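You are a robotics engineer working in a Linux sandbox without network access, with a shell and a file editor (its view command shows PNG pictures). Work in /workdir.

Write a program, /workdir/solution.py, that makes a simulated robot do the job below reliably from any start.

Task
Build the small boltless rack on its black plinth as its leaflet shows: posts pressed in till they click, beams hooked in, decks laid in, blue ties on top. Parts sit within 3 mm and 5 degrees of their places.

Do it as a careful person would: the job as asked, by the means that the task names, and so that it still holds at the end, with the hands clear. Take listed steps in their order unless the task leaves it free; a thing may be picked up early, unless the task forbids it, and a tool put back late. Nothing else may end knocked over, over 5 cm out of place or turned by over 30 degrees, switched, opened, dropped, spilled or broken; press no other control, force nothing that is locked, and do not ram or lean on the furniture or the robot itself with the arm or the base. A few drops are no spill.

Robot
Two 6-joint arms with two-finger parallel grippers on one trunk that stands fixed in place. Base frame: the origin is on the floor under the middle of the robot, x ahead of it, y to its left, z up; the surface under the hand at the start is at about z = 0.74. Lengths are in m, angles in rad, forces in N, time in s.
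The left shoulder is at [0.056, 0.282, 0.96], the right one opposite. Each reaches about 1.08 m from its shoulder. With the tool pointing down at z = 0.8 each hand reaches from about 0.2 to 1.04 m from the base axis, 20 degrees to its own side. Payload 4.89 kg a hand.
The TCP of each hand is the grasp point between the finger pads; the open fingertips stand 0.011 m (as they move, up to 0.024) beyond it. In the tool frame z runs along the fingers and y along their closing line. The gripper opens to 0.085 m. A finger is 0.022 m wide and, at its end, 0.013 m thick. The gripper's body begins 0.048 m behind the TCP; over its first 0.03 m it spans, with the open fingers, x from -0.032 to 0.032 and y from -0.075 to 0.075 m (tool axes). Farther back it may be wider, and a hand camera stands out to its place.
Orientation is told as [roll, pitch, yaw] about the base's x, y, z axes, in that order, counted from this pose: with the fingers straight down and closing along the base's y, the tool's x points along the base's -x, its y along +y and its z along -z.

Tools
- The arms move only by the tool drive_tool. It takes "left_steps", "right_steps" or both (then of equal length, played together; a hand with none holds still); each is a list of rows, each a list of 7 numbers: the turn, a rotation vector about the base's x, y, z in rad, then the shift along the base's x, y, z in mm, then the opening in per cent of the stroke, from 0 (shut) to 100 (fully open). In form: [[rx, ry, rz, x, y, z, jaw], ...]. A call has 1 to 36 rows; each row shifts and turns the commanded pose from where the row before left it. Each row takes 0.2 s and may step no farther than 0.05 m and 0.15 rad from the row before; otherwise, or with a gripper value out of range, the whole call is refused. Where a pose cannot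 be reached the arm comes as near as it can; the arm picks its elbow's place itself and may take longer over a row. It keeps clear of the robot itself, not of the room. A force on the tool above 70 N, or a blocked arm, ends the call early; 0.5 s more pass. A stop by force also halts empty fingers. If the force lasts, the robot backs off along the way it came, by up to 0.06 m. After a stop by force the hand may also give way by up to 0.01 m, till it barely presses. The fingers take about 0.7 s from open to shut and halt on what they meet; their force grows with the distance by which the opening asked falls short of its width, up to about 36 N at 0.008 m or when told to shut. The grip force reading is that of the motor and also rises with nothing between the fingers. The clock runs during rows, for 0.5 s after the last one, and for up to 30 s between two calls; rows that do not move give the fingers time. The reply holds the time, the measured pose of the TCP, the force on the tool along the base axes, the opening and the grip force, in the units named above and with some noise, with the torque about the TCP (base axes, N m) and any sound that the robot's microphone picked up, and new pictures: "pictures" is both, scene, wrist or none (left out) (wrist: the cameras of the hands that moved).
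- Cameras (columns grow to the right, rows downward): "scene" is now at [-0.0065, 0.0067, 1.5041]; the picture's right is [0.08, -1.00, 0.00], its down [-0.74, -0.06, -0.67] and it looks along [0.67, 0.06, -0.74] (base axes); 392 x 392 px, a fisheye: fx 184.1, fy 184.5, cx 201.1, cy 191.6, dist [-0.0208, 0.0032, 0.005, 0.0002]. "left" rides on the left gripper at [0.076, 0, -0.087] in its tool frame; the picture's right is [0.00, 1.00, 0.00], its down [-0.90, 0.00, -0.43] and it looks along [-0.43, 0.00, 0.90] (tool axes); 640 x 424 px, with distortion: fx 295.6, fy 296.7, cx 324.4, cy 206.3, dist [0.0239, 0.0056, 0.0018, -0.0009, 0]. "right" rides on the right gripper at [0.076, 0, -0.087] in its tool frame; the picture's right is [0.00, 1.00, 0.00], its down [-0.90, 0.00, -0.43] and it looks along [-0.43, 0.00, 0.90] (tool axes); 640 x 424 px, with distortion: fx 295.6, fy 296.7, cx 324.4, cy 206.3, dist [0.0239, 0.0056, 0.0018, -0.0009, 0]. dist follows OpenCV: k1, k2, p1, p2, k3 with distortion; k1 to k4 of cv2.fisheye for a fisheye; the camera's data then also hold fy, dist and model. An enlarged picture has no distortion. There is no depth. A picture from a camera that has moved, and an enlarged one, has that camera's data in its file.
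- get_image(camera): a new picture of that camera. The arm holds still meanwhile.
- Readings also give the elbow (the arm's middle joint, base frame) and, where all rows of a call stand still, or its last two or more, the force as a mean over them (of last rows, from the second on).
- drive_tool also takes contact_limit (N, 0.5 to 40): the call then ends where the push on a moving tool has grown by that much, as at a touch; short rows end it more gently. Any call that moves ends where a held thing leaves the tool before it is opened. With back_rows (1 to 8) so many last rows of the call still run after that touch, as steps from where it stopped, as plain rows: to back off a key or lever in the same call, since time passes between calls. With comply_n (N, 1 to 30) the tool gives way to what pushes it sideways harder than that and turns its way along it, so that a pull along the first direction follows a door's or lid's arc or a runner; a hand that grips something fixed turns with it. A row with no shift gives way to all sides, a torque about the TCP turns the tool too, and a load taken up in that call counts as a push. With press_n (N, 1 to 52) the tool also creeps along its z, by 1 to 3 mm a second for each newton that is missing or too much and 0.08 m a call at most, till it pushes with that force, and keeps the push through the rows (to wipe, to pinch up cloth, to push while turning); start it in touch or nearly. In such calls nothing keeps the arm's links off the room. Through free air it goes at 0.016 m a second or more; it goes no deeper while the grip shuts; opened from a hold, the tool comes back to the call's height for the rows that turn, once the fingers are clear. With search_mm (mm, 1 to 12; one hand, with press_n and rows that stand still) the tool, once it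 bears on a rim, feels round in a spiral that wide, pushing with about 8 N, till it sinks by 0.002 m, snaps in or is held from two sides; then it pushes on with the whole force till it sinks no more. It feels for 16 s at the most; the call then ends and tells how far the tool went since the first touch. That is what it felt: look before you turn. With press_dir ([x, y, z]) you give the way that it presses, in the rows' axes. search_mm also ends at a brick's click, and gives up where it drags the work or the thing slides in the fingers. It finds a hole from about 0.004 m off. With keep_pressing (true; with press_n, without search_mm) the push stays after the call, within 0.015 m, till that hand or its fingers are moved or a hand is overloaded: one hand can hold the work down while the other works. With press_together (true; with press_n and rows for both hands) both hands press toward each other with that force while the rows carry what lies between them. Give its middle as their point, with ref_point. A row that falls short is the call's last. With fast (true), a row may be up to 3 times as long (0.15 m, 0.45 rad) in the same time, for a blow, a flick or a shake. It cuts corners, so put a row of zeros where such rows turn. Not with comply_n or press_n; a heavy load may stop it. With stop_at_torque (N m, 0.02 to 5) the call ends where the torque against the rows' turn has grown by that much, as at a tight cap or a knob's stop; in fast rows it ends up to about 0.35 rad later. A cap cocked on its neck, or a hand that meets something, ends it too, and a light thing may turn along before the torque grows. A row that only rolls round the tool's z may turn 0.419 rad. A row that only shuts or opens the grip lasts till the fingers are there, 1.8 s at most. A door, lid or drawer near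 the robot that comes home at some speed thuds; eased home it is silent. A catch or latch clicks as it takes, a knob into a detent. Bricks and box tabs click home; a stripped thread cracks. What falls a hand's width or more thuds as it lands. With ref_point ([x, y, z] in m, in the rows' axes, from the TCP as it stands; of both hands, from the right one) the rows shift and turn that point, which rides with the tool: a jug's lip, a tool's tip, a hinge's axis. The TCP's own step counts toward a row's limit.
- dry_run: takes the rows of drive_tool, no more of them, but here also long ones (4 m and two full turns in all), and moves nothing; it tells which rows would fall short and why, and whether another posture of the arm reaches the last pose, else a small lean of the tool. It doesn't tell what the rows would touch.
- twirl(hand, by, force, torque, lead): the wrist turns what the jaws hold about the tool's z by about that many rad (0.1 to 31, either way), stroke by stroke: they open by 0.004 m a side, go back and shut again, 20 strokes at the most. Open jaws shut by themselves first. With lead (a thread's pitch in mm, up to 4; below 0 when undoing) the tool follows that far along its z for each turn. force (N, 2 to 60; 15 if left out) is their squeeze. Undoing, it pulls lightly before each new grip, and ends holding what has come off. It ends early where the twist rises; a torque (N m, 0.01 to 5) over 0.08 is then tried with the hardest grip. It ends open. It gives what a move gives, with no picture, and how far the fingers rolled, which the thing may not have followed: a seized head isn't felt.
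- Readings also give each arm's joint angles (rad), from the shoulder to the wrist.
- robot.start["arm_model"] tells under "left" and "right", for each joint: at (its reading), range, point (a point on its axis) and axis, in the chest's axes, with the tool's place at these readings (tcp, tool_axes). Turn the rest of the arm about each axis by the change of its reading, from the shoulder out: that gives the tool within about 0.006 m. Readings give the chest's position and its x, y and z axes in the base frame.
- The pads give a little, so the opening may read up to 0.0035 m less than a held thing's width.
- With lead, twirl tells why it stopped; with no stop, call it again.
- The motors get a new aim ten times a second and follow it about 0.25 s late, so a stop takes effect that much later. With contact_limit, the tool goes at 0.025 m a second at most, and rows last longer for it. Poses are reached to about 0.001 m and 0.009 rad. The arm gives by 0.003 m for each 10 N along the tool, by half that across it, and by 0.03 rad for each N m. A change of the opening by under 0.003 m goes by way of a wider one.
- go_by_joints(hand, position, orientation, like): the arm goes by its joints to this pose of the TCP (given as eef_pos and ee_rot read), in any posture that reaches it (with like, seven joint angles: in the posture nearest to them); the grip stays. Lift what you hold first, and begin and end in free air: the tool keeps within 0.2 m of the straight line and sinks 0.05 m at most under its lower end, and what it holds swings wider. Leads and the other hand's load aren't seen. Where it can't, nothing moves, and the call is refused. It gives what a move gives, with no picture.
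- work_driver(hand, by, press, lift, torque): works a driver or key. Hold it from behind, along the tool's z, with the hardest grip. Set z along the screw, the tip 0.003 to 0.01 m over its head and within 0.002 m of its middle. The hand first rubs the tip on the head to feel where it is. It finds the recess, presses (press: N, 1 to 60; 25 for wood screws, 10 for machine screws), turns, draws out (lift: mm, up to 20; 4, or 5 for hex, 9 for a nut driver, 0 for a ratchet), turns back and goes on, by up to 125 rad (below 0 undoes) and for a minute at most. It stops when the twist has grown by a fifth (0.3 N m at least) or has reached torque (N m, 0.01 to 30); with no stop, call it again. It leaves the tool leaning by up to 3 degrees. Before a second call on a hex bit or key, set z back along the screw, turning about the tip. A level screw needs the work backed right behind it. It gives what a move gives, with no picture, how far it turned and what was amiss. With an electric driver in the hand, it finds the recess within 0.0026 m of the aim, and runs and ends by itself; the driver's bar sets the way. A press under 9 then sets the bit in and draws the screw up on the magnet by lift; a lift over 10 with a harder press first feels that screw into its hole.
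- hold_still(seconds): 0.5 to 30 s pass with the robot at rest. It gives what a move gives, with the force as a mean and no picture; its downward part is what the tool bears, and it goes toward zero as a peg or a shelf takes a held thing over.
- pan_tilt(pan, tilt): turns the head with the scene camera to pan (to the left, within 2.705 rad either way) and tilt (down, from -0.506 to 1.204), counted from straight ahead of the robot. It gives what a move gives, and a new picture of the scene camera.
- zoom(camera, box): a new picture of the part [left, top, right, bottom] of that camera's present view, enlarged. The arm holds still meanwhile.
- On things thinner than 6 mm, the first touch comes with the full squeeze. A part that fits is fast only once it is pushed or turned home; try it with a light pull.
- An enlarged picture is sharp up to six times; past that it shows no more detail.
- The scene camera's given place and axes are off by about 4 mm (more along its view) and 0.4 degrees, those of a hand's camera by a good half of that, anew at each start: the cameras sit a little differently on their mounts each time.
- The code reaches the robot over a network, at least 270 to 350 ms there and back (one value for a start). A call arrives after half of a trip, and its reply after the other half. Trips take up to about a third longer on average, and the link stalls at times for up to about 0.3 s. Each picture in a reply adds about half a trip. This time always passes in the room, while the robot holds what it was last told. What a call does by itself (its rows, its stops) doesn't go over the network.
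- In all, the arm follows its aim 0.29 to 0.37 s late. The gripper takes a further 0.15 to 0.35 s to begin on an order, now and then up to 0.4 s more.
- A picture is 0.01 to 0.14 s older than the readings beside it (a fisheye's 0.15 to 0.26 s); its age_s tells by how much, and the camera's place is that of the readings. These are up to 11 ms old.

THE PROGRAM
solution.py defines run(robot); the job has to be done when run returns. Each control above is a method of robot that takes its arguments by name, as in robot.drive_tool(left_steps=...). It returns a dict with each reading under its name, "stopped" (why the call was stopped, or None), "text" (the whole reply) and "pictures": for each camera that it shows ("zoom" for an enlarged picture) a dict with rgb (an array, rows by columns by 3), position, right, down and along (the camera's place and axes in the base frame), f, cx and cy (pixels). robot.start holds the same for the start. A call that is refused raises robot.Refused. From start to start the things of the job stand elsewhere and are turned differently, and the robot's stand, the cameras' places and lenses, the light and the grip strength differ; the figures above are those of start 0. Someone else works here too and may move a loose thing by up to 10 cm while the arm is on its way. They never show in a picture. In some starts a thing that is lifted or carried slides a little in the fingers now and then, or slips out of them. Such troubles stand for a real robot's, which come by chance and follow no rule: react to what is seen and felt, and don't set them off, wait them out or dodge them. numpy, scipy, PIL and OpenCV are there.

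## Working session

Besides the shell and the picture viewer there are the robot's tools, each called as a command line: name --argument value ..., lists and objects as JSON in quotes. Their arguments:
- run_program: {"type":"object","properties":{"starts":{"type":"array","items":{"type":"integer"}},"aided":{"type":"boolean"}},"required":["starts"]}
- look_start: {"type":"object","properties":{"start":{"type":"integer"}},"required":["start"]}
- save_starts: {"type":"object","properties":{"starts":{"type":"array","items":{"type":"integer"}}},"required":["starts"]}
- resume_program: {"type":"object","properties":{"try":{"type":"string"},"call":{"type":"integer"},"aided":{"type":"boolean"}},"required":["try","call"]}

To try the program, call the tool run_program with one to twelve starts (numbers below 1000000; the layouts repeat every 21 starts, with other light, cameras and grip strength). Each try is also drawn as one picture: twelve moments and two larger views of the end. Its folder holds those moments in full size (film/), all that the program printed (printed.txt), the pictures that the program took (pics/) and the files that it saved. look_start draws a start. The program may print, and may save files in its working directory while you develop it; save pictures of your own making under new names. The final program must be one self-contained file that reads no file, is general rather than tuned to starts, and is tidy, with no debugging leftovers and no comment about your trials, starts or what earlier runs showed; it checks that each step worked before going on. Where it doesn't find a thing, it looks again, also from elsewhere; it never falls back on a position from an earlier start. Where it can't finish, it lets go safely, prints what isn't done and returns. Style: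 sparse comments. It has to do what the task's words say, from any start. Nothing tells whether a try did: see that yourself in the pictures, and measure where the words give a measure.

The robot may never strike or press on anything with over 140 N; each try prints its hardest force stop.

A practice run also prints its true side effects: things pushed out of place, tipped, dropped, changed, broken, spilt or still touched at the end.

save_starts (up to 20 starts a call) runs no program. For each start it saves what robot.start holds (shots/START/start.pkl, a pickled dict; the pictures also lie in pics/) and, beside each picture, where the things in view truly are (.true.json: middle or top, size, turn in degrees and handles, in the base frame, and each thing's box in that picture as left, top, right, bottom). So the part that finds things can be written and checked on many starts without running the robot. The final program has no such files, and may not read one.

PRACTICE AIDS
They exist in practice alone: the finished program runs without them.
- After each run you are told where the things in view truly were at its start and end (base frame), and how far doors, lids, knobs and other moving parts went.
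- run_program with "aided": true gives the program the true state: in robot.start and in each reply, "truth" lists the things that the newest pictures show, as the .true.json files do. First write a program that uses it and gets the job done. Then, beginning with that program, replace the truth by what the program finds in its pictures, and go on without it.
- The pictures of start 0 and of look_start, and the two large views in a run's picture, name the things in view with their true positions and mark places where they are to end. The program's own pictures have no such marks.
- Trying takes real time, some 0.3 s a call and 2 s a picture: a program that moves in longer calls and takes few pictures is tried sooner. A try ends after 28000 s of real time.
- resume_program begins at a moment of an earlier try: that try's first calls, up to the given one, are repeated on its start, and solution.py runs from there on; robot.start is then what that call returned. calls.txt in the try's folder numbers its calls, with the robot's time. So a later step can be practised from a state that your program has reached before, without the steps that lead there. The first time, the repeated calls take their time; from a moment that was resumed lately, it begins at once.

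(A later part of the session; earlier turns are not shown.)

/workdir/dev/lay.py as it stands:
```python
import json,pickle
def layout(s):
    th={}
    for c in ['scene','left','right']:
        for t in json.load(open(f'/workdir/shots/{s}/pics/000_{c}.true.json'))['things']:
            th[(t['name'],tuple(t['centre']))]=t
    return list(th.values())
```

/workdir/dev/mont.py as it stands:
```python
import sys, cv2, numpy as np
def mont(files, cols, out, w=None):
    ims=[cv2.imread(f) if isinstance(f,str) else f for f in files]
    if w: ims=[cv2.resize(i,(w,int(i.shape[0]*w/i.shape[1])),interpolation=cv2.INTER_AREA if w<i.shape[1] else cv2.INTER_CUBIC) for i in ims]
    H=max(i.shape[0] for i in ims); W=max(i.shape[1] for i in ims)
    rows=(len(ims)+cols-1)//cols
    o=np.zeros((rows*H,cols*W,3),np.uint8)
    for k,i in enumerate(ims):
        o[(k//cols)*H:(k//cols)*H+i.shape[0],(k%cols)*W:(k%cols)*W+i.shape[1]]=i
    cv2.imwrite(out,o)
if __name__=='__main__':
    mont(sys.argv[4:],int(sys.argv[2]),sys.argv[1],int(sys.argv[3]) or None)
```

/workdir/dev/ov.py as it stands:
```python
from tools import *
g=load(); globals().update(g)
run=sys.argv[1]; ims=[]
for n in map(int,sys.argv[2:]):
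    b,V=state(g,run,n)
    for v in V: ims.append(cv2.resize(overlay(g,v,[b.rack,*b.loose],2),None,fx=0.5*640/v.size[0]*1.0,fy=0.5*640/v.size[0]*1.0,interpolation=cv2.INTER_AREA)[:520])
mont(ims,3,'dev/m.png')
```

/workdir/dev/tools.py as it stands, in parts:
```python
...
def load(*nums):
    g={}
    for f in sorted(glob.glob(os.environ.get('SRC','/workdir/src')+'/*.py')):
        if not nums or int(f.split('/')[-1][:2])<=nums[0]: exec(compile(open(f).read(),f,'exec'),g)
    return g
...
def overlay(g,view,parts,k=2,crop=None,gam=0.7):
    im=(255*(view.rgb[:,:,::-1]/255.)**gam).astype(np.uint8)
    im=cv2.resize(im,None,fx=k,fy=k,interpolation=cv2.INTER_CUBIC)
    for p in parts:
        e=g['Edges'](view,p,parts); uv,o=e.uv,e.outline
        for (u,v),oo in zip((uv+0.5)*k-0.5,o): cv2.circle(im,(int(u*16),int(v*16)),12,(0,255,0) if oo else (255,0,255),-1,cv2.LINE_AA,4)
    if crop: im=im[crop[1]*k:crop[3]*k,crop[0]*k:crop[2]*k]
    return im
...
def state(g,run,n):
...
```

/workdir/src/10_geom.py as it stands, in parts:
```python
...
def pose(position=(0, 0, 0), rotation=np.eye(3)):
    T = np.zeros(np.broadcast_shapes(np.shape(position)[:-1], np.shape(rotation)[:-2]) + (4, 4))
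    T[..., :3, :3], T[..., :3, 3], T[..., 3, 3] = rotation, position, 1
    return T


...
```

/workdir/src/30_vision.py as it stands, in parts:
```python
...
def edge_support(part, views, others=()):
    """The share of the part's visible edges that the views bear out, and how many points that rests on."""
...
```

View /workdir/dev/m.png

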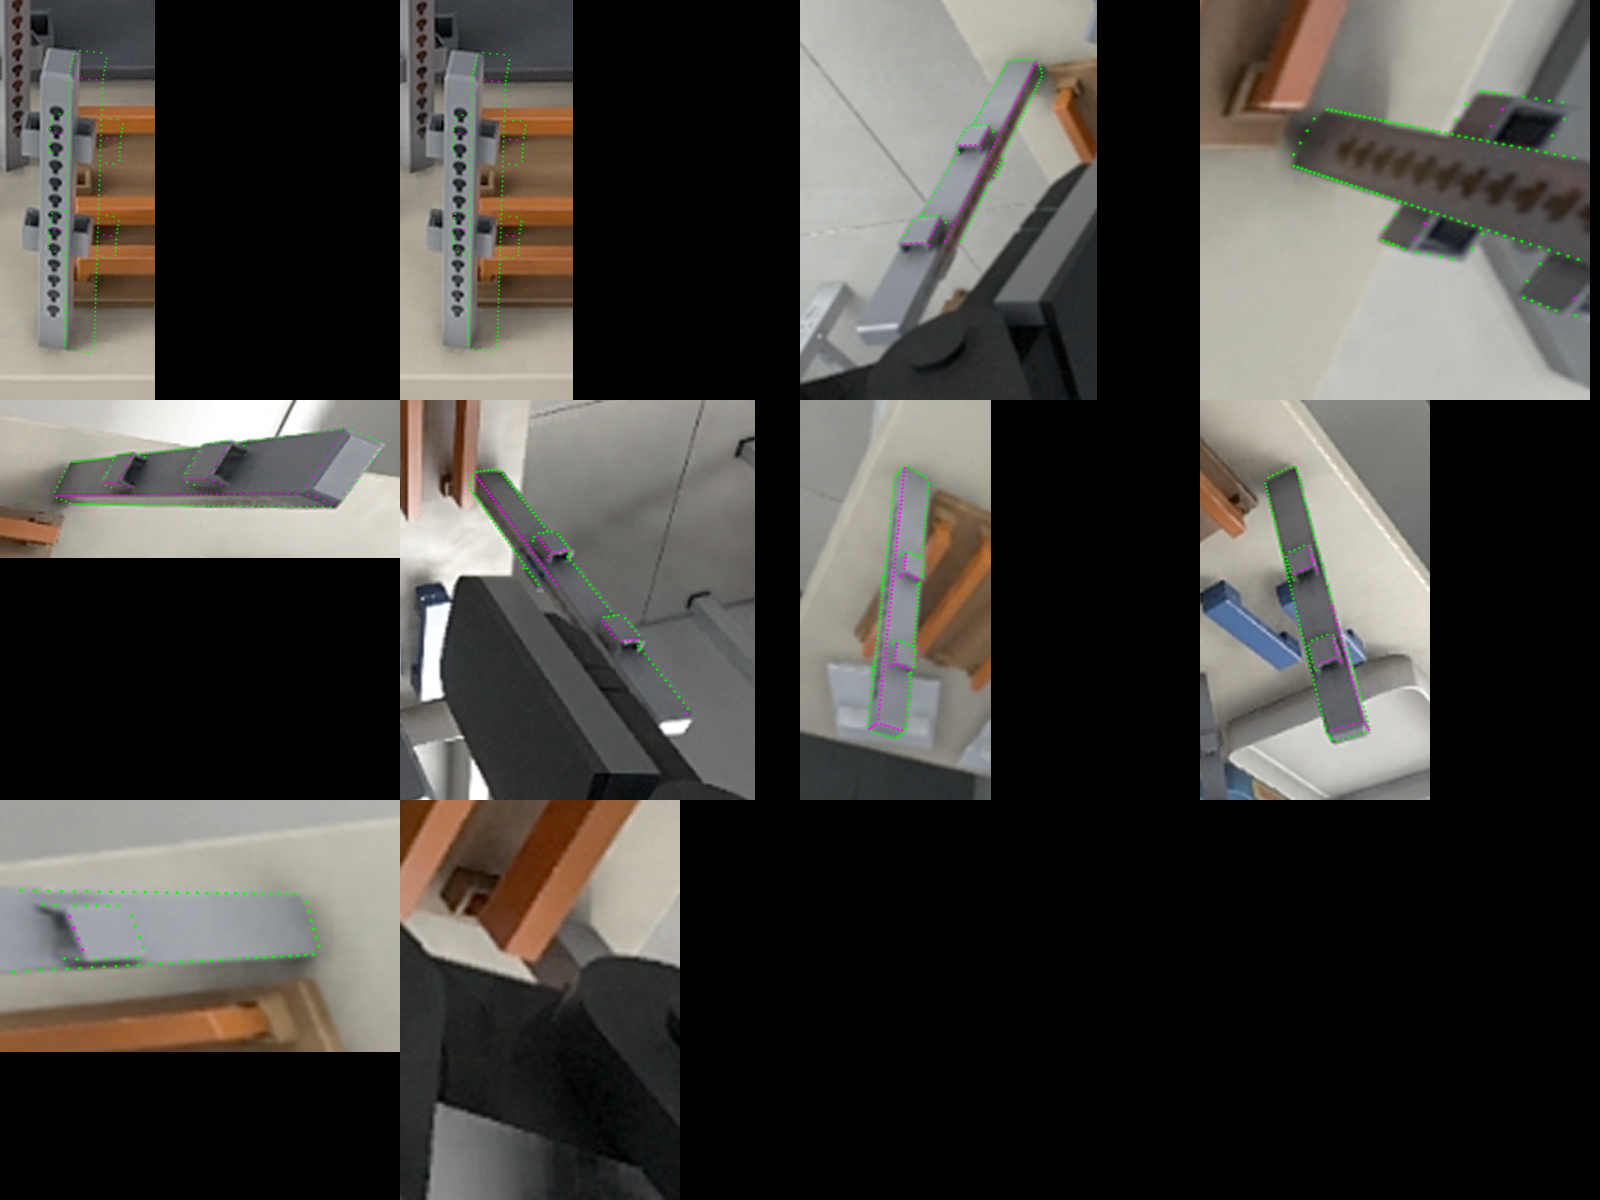

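```bash
cd /workdir/dev && cat > q22.py <<'E'
from tools import *
g=load(); globals().update(g)
for f in sorted(glob.glob('/workdir/runs/0[23]*/v000.pkl')):
    d=pickle.load(open(f,'rb'))
    if 'views' not in d: continue
    e={v['who']:v['err'] for v in d['views']}
    print(f.split('/')[-2],*['%s %s %s'%(k[0],np.round(np.degrees(v[:3]),2),np.round(v[3:]*1000,1)) for k,v in e.items() if k=='scene'], 'hands max', ['%.2f %.1f'%(np.degrees(np.abs(v[:3]).max()),np.abs(v[3:]).max()*1000) for k,v in e.items() if k!='scene'])
b,V=state(g,'030_start49',0)
mont([overlay(g,v,[b.rack,*b.loose],2) for v in V[:3]],3,'m.png',660)
E
python3 q22.py | tail -42
```

```text
020_start21 s [ 0.73  0.46 -0.19] [ 0.2 -3.6  3.2] hands max ['0.27 1.0', '0.24 2.1']
020_start22 s [-0.48 -0.38 -0.47] [ 2.   1.6 -2.7] hands max ['0.23 3.9', '0.12 1.5']
020_start24 s [-0.13  0.18 -0.23] [ 3.6 -5.3 -4.3] hands max ['0.39 4.6', '0.19 1.6']
020_start29 s [-0.23  0.36  0.2 ] [-5.7 -1.8 -2.3] hands max ['0.20 3.5', '0.32 2.3']
021_start23 s [0.06 0.01 0.09] [-1.2 -2.4 -8.3] hands max ['0.21 0.6', '0.09 2.4']
021_start25 s [-0.03  0.09  0.18] [ 2.5 -2.8  2.9] hands max ['0.29 0.4', '0.10 1.4']
021_start26 s [ 0.1   0.37 -0.31] [-5.5 -8.6 -6. ] hands max ['0.23 2.3', '0.30 7.3']
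021_start27 s [-0.2   0.12  0.36] [ 1.1 -0.1 -2.5] hands max ['0.18 4.6', '0.15 1.7']
021_start28 s [-0.26  0.34 -0.03] [1.7 1.8 0.1] hands max ['0.21 5.6', '0.28 3.0']
021_start29 s [-0.23  0.29  0.13] [-4.3 -2.  -1.9] hands max ['0.13 3.3', '0.34 2.5']
023_start25 s [-0.05  0.08  0.14] [ 2.6 -3.   2.4] hands max ['0.27 0.5', '0.06 1.4']
023_start30 s [-0.15  0.01 -0.12] [ 0.8 -1.2  3.9] hands max ['0.49 2.1', '0.25 6.1']
023_start31 s [-0.34 -0.1   0.01] [-0.4  0.4 -2.3] hands max ['0.27 2.8', '0.52 4.4']
023_start32 s [ 0.09  0.17 -0.18] [-1.4 -2.4 -4.8] hands max ['0.08 3.5', '0.47 1.8']
023_start33 s [-0.21  0.02  0.19] [-1.8 -5.  -9.2] hands max ['0.05 2.3', '0.32 1.1']
023_start34 s [-0.22 -0.13 -0.25] [-0.  -3.9 -7.7] hands max ['0.15 2.2', '0.35 4.9']
024_start30 s [-0.1  -0.21 -0.22] [4.9 0.2 3.3] hands max ['0.38 1.7', '0.35 5.7']
027_start105 s [-0.24 -0.25 -0.13] [-3.3  0.7 -5.8] hands max ['0.22 1.4', '0.49 4.7']
027_start113 s [-0.08  0.31  0.22] [-3.7 -5.   1.9] hands max ['0.14 2.8', '0.24 1.7']
027_start123 s [-0.31 -0.25  0.29] [-2.3 -2.   1.4] hands max ['0.09 2.3', '0.16 1.5']
028_start45 s [-0.25 -0.34  0.13] [-2.1 -6.1 -6.6] hands max ['0.22 3.4', '0.23 3.4']
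028_start46 s [ 0.03 -0.14  0.22] [-5.9  0.2 -5. ] hands max ['0.31 1.1', '0.26 3.5']
028_start47 s [-0.41  0.49  0.35] [ 0.2 -4.6 -5.7] hands max ['0.25 2.7', '0.31 2.4']
028_start48 s [-0.25  0.31  0.  ] [ 3.4 -3.4 -4.4] hands max ['0.19 1.5', '0.14 2.2']
028_start50 s [-0.03  0.35 -0.31] [-1.4  0.3 -2.9] hands max ['0.16 5.0', '0.25 3.3']
028_start54 s [ 0.29 -0.57 -0.11] [-1.1 -4.2 -9.2] hands max ['0.18 2.6', '0.35 4.1']
029_start52 s [-0.08 -0.06 -0.16] [-1.6  1.6 -3. ] hands max ['0.12 3.5', '0.12 1.4']
029_start53 s [-0.11  0.36 -0.01] [-5.4 -3.   7.5] hands max ['0.27 3.5', '0.17 2.9']
029_start56 s [ 0.2  -0.11  0.12] [-2.7 -1.3 -5.1] hands max ['0.30 3.2', '0.07 5.0']
029_start57 s [-0.03  0.15 -0.06] [0.2 0.4 4.1] hands max ['0.19 2.8', '0.09 2.0']
029_start58 s [-0.31  0.31  0.24] [  1.6  -1.6 -10. ] hands max ['0.15 4.0', '0.20 2.0']
029_start59 s [-0.41 -0.01  0.17] [-1.3  2.8 -8.1] hands max ['0.14 2.9', '0.22 1.3']
029_start61 s [-0.09 -0.08 -0.04] [-1.7 -0.3  0.6] hands max ['0.12 3.1', '0.43 4.5']
030_start42 s [-0.42  0.51  0.28] [-2.  -8.3 -4.4] hands max ['0.29 4.0', '0.35 3.6']
030_start43 s [-0.37 -0.    0.42] [-5.1 -8.6 -6.7] hands max ['0.29 6.1', '0.10 6.3']
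030_start44 s [ 0.05 -0.1  -0.27] [ 2.8 -2.3 -9.8] hands max ['0.37 1.6', '0.32 3.7']
030_start49 s [-0.17 -0.74  0.53] [-2.8 -3.4 -2.3] hands max ['0.32 1.8', '0.32 2.2']
030_start51 s [ 0.27 -0.4   0.02] [ 0.1 -1.8 -0.7] hands max ['0.15 3.8', '0.33 7.1']
030_start61 s [-0.15 -0.15 -0.11] [-0.2 -1.6  0.6] hands max ['0.12 3.3', '0.39 4.4']
```

View /workdir/dev/m.png

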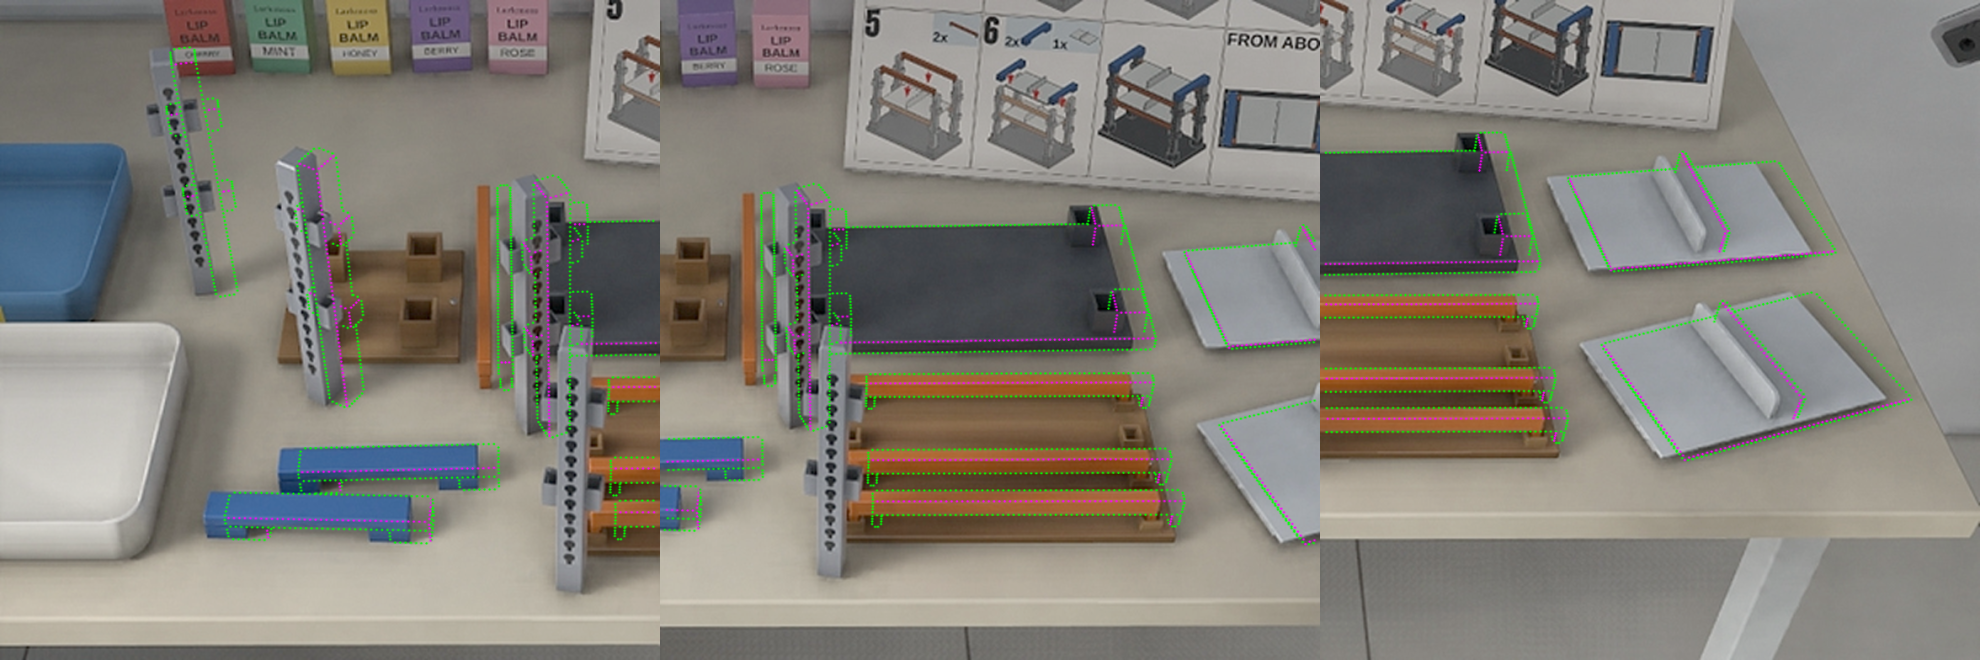

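```bash
cd /workdir && grep -vE "nudge|press |height|misfit" runs/030_start43/log.txt | cut -c1-260 | sed -n 1,95p
```

```text
  38 188 survey 0 15 d 0.72 d 0.64 b 0.68 b 0.67 b 0.63 b 0.59 t 0.74 t 0.65 p 0.69 p 0.64 p 0.62 p 0.56 v0
38 188 transfer far right post right cost 0.1 from [702.9 -41.7 740.0|-0.0 0.0 -135.2] grasp [0.0 -3.5 201.0|-119.3 119.3 15.7] twist 0 lean 0 tool [974.0 -294.1 956.8|0.7 -15.0 5.0]
  43 228 prelook [0.7 4.8 -2.8|0.0 0.0 1.5] 0.30 0.20 v1
TROUBLE 43 the post is not where it was
  79 409 survey 0 15 d 0.67 d 0.64 b 0.72 b 0.65 b 0.64 b 0.59 t 0.74 t 0.68 p 0.72 p 0.64 p 0.64 v2
79 409 transfer far right post right cost 2.2 from [1036.2 -19.2 739.4|-0.0 0.0 80.5] grasp [0.0 15.1 196.7|90.7 90.7 -52.4] twist 0 lean 0 tool [962.3 -295.0 952.3|2.6 -60.0 4.5]
    call 81 drive_tool stopped in row 25 (right hand): the arm was blocked (forearm on something outside); the commanded pose is now the measured one the right forearm leant on something, up to 78 N
TROUBLE 81 the right arm touched something
    call 82 drive_tool  the right forearm leant on something, up to 15 N
    call 83 drive_tool  the right forearm leant on something, up to 14 N
TROUBLE 83 the right arm touched something
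  114 594 survey 0 15 d 0.69 d 0.64 b 0.77 b 0.69 b 0.68 b 0.52 t 0.74 t 0.72 p 0.68 p 0.65 p 0.62 p 0.60 v3
114 594 transfer far right post right cost 2.5 from [1036.7 -19.3 738.9|-0.0 0.0 80.6] grasp [0.0 15.1 128.7|90.7 90.7 -52.4] twist 0 lean 0 tool [962.4 -295.3 884.2|2.6 -60.0 4.5]
  119 634 prelook [-0.2 -2.0 0.1|-0.0 -0.0 1.8] 0.52 0.56 v4
  123 644 grasp F [ 0.07 -0.16 -0.07] T [-0.01 -0.01 -0.01] w 16.0 load  
  128 652 measure [0.1 0.9 1.4|-0.4 0.2 -0.7] [-0.5 0.3 0.0|0.0 -0.0 0.2] 0.44 382.60 0.17 262.60 v5
TROUBLE 128 the post or the rack is not where it was
  151 784 survey 0 10 p 0.65 d 0.66 d 0.50 b 0.80 b 0.68 b 0.68 b 0.59 t 0.83 t 0.80 p 0.68 p 0.64 p 0.61 v6
151 784 onward far left post right cost 0.6 from [695.3 -411.9 1015.8|13.5 32.5 132.5] grasp [0.0 15.1 128.7|90.7 90.7 -52.4] twist 0 lean 0 tool [943.7 -75.8 884.1|2.6 -60.0 4.6]
  155 821 measure [0.1 1.8 2.2|-0.0 0.0 0.1] [0.9 0.5 0.0|-0.0 0.0 -0.1] 0.51 290.00 0.55 210.00 v7
  163 832 measure [0.1 -0.4 0.2|-0.0 -0.0 -0.1] [-0.3 0.2 0.0|-0.0 -0.0 -0.0] 0.53 288.40 0.52 190.80 v8
    call 165 drive_tool stopped in row 17 (right hand): the force on the tool changed by as much as was asked; the commanded pose now lies on the row's line, as far along as the tool got heard: snap
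  170 846 placed 1 v9
170 846 transfer far right post right cost 10.2 from [699.5 -22.5 763.7|39.6 89.5 92.7] grasp [0.0 16.9 124.5|80.2 80.2 -61.5] twist 8 lean 0 tool [961.6 -294.8 879.9|3.3 -74.9 4.2]
  175 865 prelook [-0.1 -0.2 0.3|-0.2 0.1 1.7] 0.44 0.53 v10
  180 877 grasp F [ 0.04 -0.15  1.32] T [ 0.01 -0.01 -0.03] w 16.2 load  
  185 888 measure [0.5 0.1 -1.4|0.4 -0.0 -0.1] [-0.3 -0.1 0.0|-0.0 -0.0 -0.1] 0.46 387.20 0.24 404.00 v11
TROUBLE 185 the post or the rack is not where it was
  207 993 survey 1 10 p 0.64 d 0.68 d 0.52 b 0.75 b 0.70 b 0.70 b 0.61 t 0.83 t 0.77 p 0.69 p 0.64 v12
207 993 onward DETOUR post right cost 12.0 from [677.1 -431.7 1034.3|20.2 49.6 128.1] grasp [0.0 16.9 124.5|80.2 80.2 -61.5] twist 0 lean 0 tool [646.7 30.6 864.5|85.2 -35.6 111.0]
  211 1024 measure [-0.1 3.8 -2.9|0.5 0.0 0.2] [1.2 0.3 -0.0|-0.0 0.0 -0.1] 0.31 450.20 0.59 204.40 v13
215 1042 transfer far right post right cost 0.1 from [633.1 42.9 738.3|-0.5 -0.3 -135.1] grasp [0.0 -3.5 201.0|-119.3 119.3 15.7] twist 0 lean 0 tool [974.6 -294.6 956.4|0.6 -15.0 4.9]
  221 1064 prelook [-0.3 -0.4 -0.5|-0.1 0.5 0.7] 0.28 0.37 v14
TROUBLE 221 the post is not where it was
  255 1200 survey 1 15 d 0.70 d 0.64 b 0.74 b 0.72 b 0.70 b 0.59 t 0.71 t 0.70 p 0.68 p 0.62 p 0.61 v15
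255 1200 transfer far right post right cost 0.1 from [631.8 46.5 739.9|0.0 0.0 43.8] grasp [0.0 3.5 201.0|119.3 119.3 -15.7] twist 0 lean 0 tool [974.4 -293.6 956.4|0.7 -15.0 5.0]
  260 1238 prelook [-0.7 -3.4 -1.9|-0.0 -0.0 1.7] 0.30 0.42 v16
  264 1249 grasp F [-0.03 -0.11  0.04] T [ 0.02 -0.02 -0.01] w 15.8 load  
  269 1259 measure [0.9 2.5 1.4|-0.4 -0.1 -0.8] [0.1 -0.3 0.0|-0.0 -0.0 -0.0] 0.44 538.60 0.39 653.40 v17
  275 1271 measure [-0.5 -0.1 -0.3|0.1 0.1 -0.5] [-0.0 -0.0 0.0|-0.0 -0.0 -0.0] 0.44 535.80 0.36 694.80 v18
    call 278 drive_tool stopped in row 17 (right hand): the force on the tool changed by as much as was asked; the commanded pose now lies on the row's line, as far along as the tool got heard: snap
  283 1287 placed 2 v19
283 1287 transfer near left post left cost 2.1 from [1094.5 82.8 738.9|0.0 -0.0 -119.7] grasp [0.0 -15.1 196.7|-90.7 90.7 52.4] twist 0 lean 0 tool [839.7 -84.7 952.2|2.6 -60.0 4.4]
  290 1309 prelook [-0.6 -0.7 1.4|-0.0 0.0 1.9] 0.41 0.43 v20
TROUBLE 291 the left arm fell short of its aim
  326 1455 survey 2 15 d 0.74 d 0.62 b 0.75 b 0.72 b 0.68 b 0.66 t 0.72 t 0.68 p 0.64 p 0.61 v21
326 1455 transfer near left post left cost 2.4 from [1095.0 82.6 738.6|-0.0 -0.0 -119.7] grasp [0.0 -15.1 196.7|-90.7 -90.7 -52.4] twist 0 lean 0 tool [839.8 -84.7 952.1|87.8 3.8 -152.1]
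  332 1485 prelook [-0.5 -1.2 0.7|-0.0 0.0 1.5] 0.44 0.56 v22
  337 1496 grasp F [ 0.   -0.01 -0.11] T [-0.01  0.    0.03] w 16.3 load  
  343 1514 measure [1.0 0.1 -0.0|0.1 -0.3 -0.8] [-0.9 0.5 -0.0|0.0 0.0 0.1] 0.62 216.40 0.47 1000.40 v23
  349 1522 measure [-0.2 -0.6 -0.0|0.0 0.2 -0.1] [0.1 -0.3 -0.0|-0.0 0.0 0.0] 0.61 225.20 0.48 944.40 v24
    call 352 drive_tool stopped in row 4 (left hand): the force on the tool changed by as much as was asked; the commanded pose now lies on the row's line, as far along as the tool got heard: snap
  357 1539 placed 3 v25
357 1539 transfer near right post right cost 1.1 from [873.6 51.2 755.7|73.7 -58.2 84.2] grasp [11.6 0.0 194.7|155.9 0.0 -90.0] twist 0 lean 0 tool [875.3 -313.6 950.1|49.3 -45.1 85.4]
  364 1564 prelook [4.9 1.3 -3.6|0.3 -0.5 -1.1] 0.42 0.53 v26
364 1564 transfer near right post right cost 1.4 from [871.2 54.9 760.2|74.7 -57.5 83.4] grasp [11.6 0.0 194.7|155.9 0.0 -90.0] twist 0 lean 0 tool [875.3 -313.6 950.1|49.3 -45.1 85.4]
  369 1576 prelook [-1.5 -0.6 -0.3|-0.2 0.5 -0.2] 0.42 0.54 v27
  373 1588 grasp F [ 0.   -0.01  0.1 ] T [ 0.04 -0.01  0.02] w 20.2 load  
  379 1606 measure [-4.5 0.9 3.7|0.2 0.6 -0.3] [1.0 -0.4 -0.0|-0.0 0.0 -0.2] 0.40 470.00 0.41 983.80 v28
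  384 1619 measure [0.7 -0.3 -0.1|-0.1 -0.1 -0.4] [0.1 0.0 -0.0|-0.0 0.0 -0.0] 0.39 470.00 0.41 1059.60 v29
    call 390 drive_tool stopped in row 4 (right hand): the force on the tool changed by as much as was asked; the commanded pose now lies on the row's line, as far along as the tool got heard: snap
  395 1644 placed 4 v30
395 1644 transfer lower far beam right cost 3.0 from [620.0 -285.9 740.8|-0.0 0.0 -88.3] grasp [2.3 0.0 33.3|-0.0 -170.0 -0.0] twist 0 lean 8 tool [964.4 -187.1 869.4|13.8 2.1 -84.0]
  401 1673 prelook [0.4 -0.0 -1.4|0.0 0.0 -0.0] 0.51 0.71 v31
  404 1682 grasp F [ 0.01 -0.21 -0.08] T [ 0.01 -0.02  0.04] w 9.9 load  
  409 1693 measure [-0.8 0.8 0.0|0.8 -0.2 -0.1] [-0.6 0.2 0.0|-0.0 -0.0 0.1] 0.60 232.60 0.33 1809.60 v32
  417 1704 measure [0.4 0.3 -0.1|0.8 0.1 -0.1] [-0.2 0.1 0.0|-0.0 -0.0 -0.1] 0.61 247.80 0.33 1831.80 v33
  427 1722 measure [1.9 0.2 -0.1|0.5 0.1 0.0] [0.2 0.1 0.0|-0.0 -0.0 -0.0] 0.59 208.00 0.30 1716.80 v34
  437 1739 measure [0.5 -0.1 -0.2|0.5 -0.6 -0.0] [-0.1 -0.2 0.0|-0.0 -0.0 -0.0] 0.62 193.40 0.30 1701.20 v35
  442 1748 placed 4 v36
442 1748 transfer lower near beam right cost 0.4 from [752.3 -359.8 739.5|-0.0 -0.0 174.3] grasp [-3.0 0.0 37.2|179.3 -0.0 15.7] twist 0 lean 0 tool [864.3 -195.7 873.7|7.4 8.1 -84.8]
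  447 1768 prelook [-0.4 -0.5 0.5|-0.0 0.0 -0.1] 0.66 0.86 v37
  452 1780 grasp F [0.06 0.02 0.06] T [ 0.01 -0.04  0.03] w 10.0 load  
  457 1789 measure [0.2 -0.6 0.3|-0.3 -0.1 -0.2] [0.3 0.4 -0.0|-0.0 -0.0 0.1] 0.55 302.60 0.38 1589.20 v38
  465 1801 measure [0.3 0.0 0.4|-0.3 -0.0 -0.0] [0.1 -0.2 -0.0|-0.0 -0.0 -0.0] 0.53 305.00 0.37 1626.00 v39
  475 1819 measure [0.4 0.0 0.1|0.1 0.1 -0.2] [-0.1 0.2 -0.0|0.0 -0.0 0.0] 0.52 255.40 0.39 1898.40 v40
  485 1836 measure [1.0 -0.2 -0.3|0.2 0.1 0.1] [0.1 -0.1 0.0|-0.0 -0.0 -0.0] 0.56 229.60 0.39 1780.80 v41
  490 1846 placed 4 v42
490 1846 transfer lower deck right cost 0.2 from [747.7 -475.7 740.6|0.0 -0.0 179.8] grasp [0.0 2.3 39.2|122.0 122.0 -10.7] twist 0 lean 0 tool [913.8 -188.6 894.6|0.4 -10.0 5.0]
  496 1862 prelook [-0.5 -0.1 -0.6|-0.0 -0.0 -0.0] 0.49 0.49 v43
  500 1872 grasp F [-0.28 -0.05 -0.05] T [0.   0.01 0.  ] w 4.0 load  
  505 1881 measure [0.4 0.1 0.0|0.3 -0.2 -0.1] [0.3 -0.3 0.0|-0.0 -0.0 -0.1] 0.55 618.60 0.34 1084.20 v44
  513 1896 measure [0.3 -0.3 0.3|-0.0 0.1 0.0] [-0.2 -0.3 0.0|0.0 0.0 0.1] 0.51 562.00 0.35 1596.80 v45
  519 1906 measure [-0.2 -0.1 -0.3|-0.0 0.0 0.0] [0.0 0.1 0.0|-0.0 0.0 -0.0] 0.54 560.20 0.37 2072.80 v46
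  526 1917 measure [0.1 0.3 0.1|-0.0 0.0 0.0] [-0.4 -0.0 0.0|-0.0 -0.0 -0.0] 0.54 563.80 0.36 1943.00 v47
  531 1927 placed 4 v48
531 1927 transfer upper far beam right cost 4.1 from [727.9 -185.2 749.2|-0.0 0.0 89.8] grasp [6.3 0.0 31.9|-0.0 -152.0 -0.0] twist 0 lean 8 tool [964.7 -190.8 938.0|26.9 16.7 -81.1]
  536 1943 prelook [0.0 0.3 -0.5|0.0 -0.0 0.0] 0.54 0.66 v49
  540 1953 grasp F [0.06 0.18 0.  ] T [0.01 0.   0.03] w 10.0 load  
  546 1967 measure [-0.7 0.6 -1.4|-0.1 -0.0 -0.3] [-0.2 0.2 0.0|-0.0 0.0 -0.1] 0.57 283.80 0.33 1891.80 v50
  551 1974 measure [-0.6 0.2 -0.0|-0.5 0.1 -0.0] [0.1 0.1 0.0|-0.0 -0.0 0.0] 0.57 285.20 0.33 1871.20 v51
  559 1988 measure [-0.5 -1.0 0.0|-0.7 0.2 -0.0] [0.1 0.2 0.0|-0.0 -0.0 -0.0] 0.56 254.60 0.32 1774.00 v52
  571 2007 measure [-0.0 0.3 0.6|-0.1 -0.3 0.2] [-0.1 0.0 0.0|-0.0 0.0 0.0] 0.58 224.80 0.33 1840.40 v53
  582 2026 measure [-0.0 0.3 -0.3|-0.3 -0.2 -0.1] [-0.0 0.2 0.1|-0.0 0.0 0.0] 0.58 215.20 0.34 1826.60 v54
  587 2035 placed 4 v55
```

```bash
cd /workdir && python3 dev/ov.py 030_start43 1 14 5 && cd dev && python3 - <<'E'
from tools import *
g=load(); globals().update(g)
for n in (1,14,5,11):
    b,V=state(g,'030_start43',n)
    known=[b.rack,*b.loose]
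    for p in known:
        if p.kind in('post','plinth'): print(n,p.kind,np.round(p.pose[:3,3],3),[(v.who[0],*np.round(edge_support(p,[v],known),2)) for v in V])
E
```

```text
1 plinth [ 0.916 -0.189  0.74 ] [('r', np.float64(0.46), np.float64(244.4)), ('s', np.float64(0.14), np.float64(140.6)), ('l', np.float64(0.3), np.float64(288.2))]
1 post [1.095 0.083 0.739] [('r', np.float64(0.26), np.float64(46.4)), ('s', np.float64(0.0), np.float64(0.0)), ('l', np.float64(0.0), np.float64(0.0))]
1 post [0.866 0.072 0.748] [('r', np.float64(0.25), np.float64(158.2)), ('s', np.float64(0.1), np.float64(101.2)), ('l', np.float64(0.0), np.float64(0.0))]
1 post [ 1.036 -0.019  0.739] [('r', np.float64(0.18), np.float64(73.8)), ('s', np.float64(0.0), np.float64(0.0)), ('l', np.float64(0.0), np.float64(0.0))]
1 post [ 0.706 -0.046  0.737] [('r', np.float64(0.24), np.float64(192.8)), ('s', np.float64(0.05), np.float64(186.6)), ('l', np.float64(0.58), np.float64(199.4))]
14 plinth [ 0.917 -0.189  0.739] [('r', np.float64(0.53), np.float64(103.8)), ('s', np.float64(0.09), np.float64(186.8)), ('l', np.float64(0.43), np.float64(128.0))]
14 post [0.633 0.043 0.738] [('r', np.float64(0.27), np.float64(192.8)), ('s', np.float64(0.04), np.float64(183.6)), ('l', np.float64(0.5), np.float64(196.0))]
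14 post [1.095 0.083 0.739] [('r', np.float64(0.35), np.float64(30.0)), ('s', np.float64(0.0), np.float64(0.0)), ('l', np.float64(0.0), np.float64(0.0))]
14 post [0.873 0.051 0.756] [('r', np.float64(0.3), np.float64(83.0)), ('s', np.float64(0.1), np.float64(155.6)), ('l', np.float64(0.56), np.float64(41.2))]
5 plinth [ 0.916 -0.188  0.739] [('r', np.float64(0.0), np.float64(0.0)), ('s', np.float64(0.13), np.float64(247.0)), ('l', np.float64(0.92), np.float64(15.6))]
5 post [1.095 0.083 0.739] [('r', np.float64(0.0), np.float64(0.0)), ('s', np.float64(0.0), np.float64(0.0)), ('l', np.float64(0.0), np.float64(0.0))]
5 post [ 0.968 -0.294  0.799] [('r', np.float64(0.54), np.float64(93.6)), ('s', np.float64(0.11), np.float64(113.2)), ('l', np.float64(0.59), np.float64(175.8))]
5 post [0.873 0.051 0.756] [('r', np.float64(0.0), np.float64(0.0)), ('s', np.float64(0.11), np.float64(71.0)), ('l', np.float64(0.0), np.float64(0.0))]
5 post [ 0.699 -0.023  0.763] [('r', np.float64(0.0), np.float64(0.0)), ('s', np.float64(0.0), np.float64(0.0)), ('l', np.float64(0.0), np.float64(0.0))]
11 plinth [ 0.917 -0.188  0.739] [('r', np.float64(0.0), np.float64(0.0)), ('s', np.float64(0.12), np.float64(290.6)), ('l', np.float64(0.57), np.float64(113.4))]
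11 post [1.094 0.083 0.739] [('r', np.float64(0.0), np.float64(0.0)), ('s', np.float64(0.0), np.float64(0.0)), ('l', np.float64(0.0), np.float64(0.0))]
11 post [ 0.97  -0.294  0.798] [('r', np.float64(0.63), np.float64(90.0)), ('s', np.float64(0.11), np.float64(122.0)), ('l', np.float64(0.61), np.float64(175.2))]
11 post [0.873 0.051 0.756] [('r', np.float64(0.0), np.float64(0.0)), ('s', np.float64(0.11), np.float64(71.0)), ('l', np.float64(0.0), np.float64(0.0))]
```

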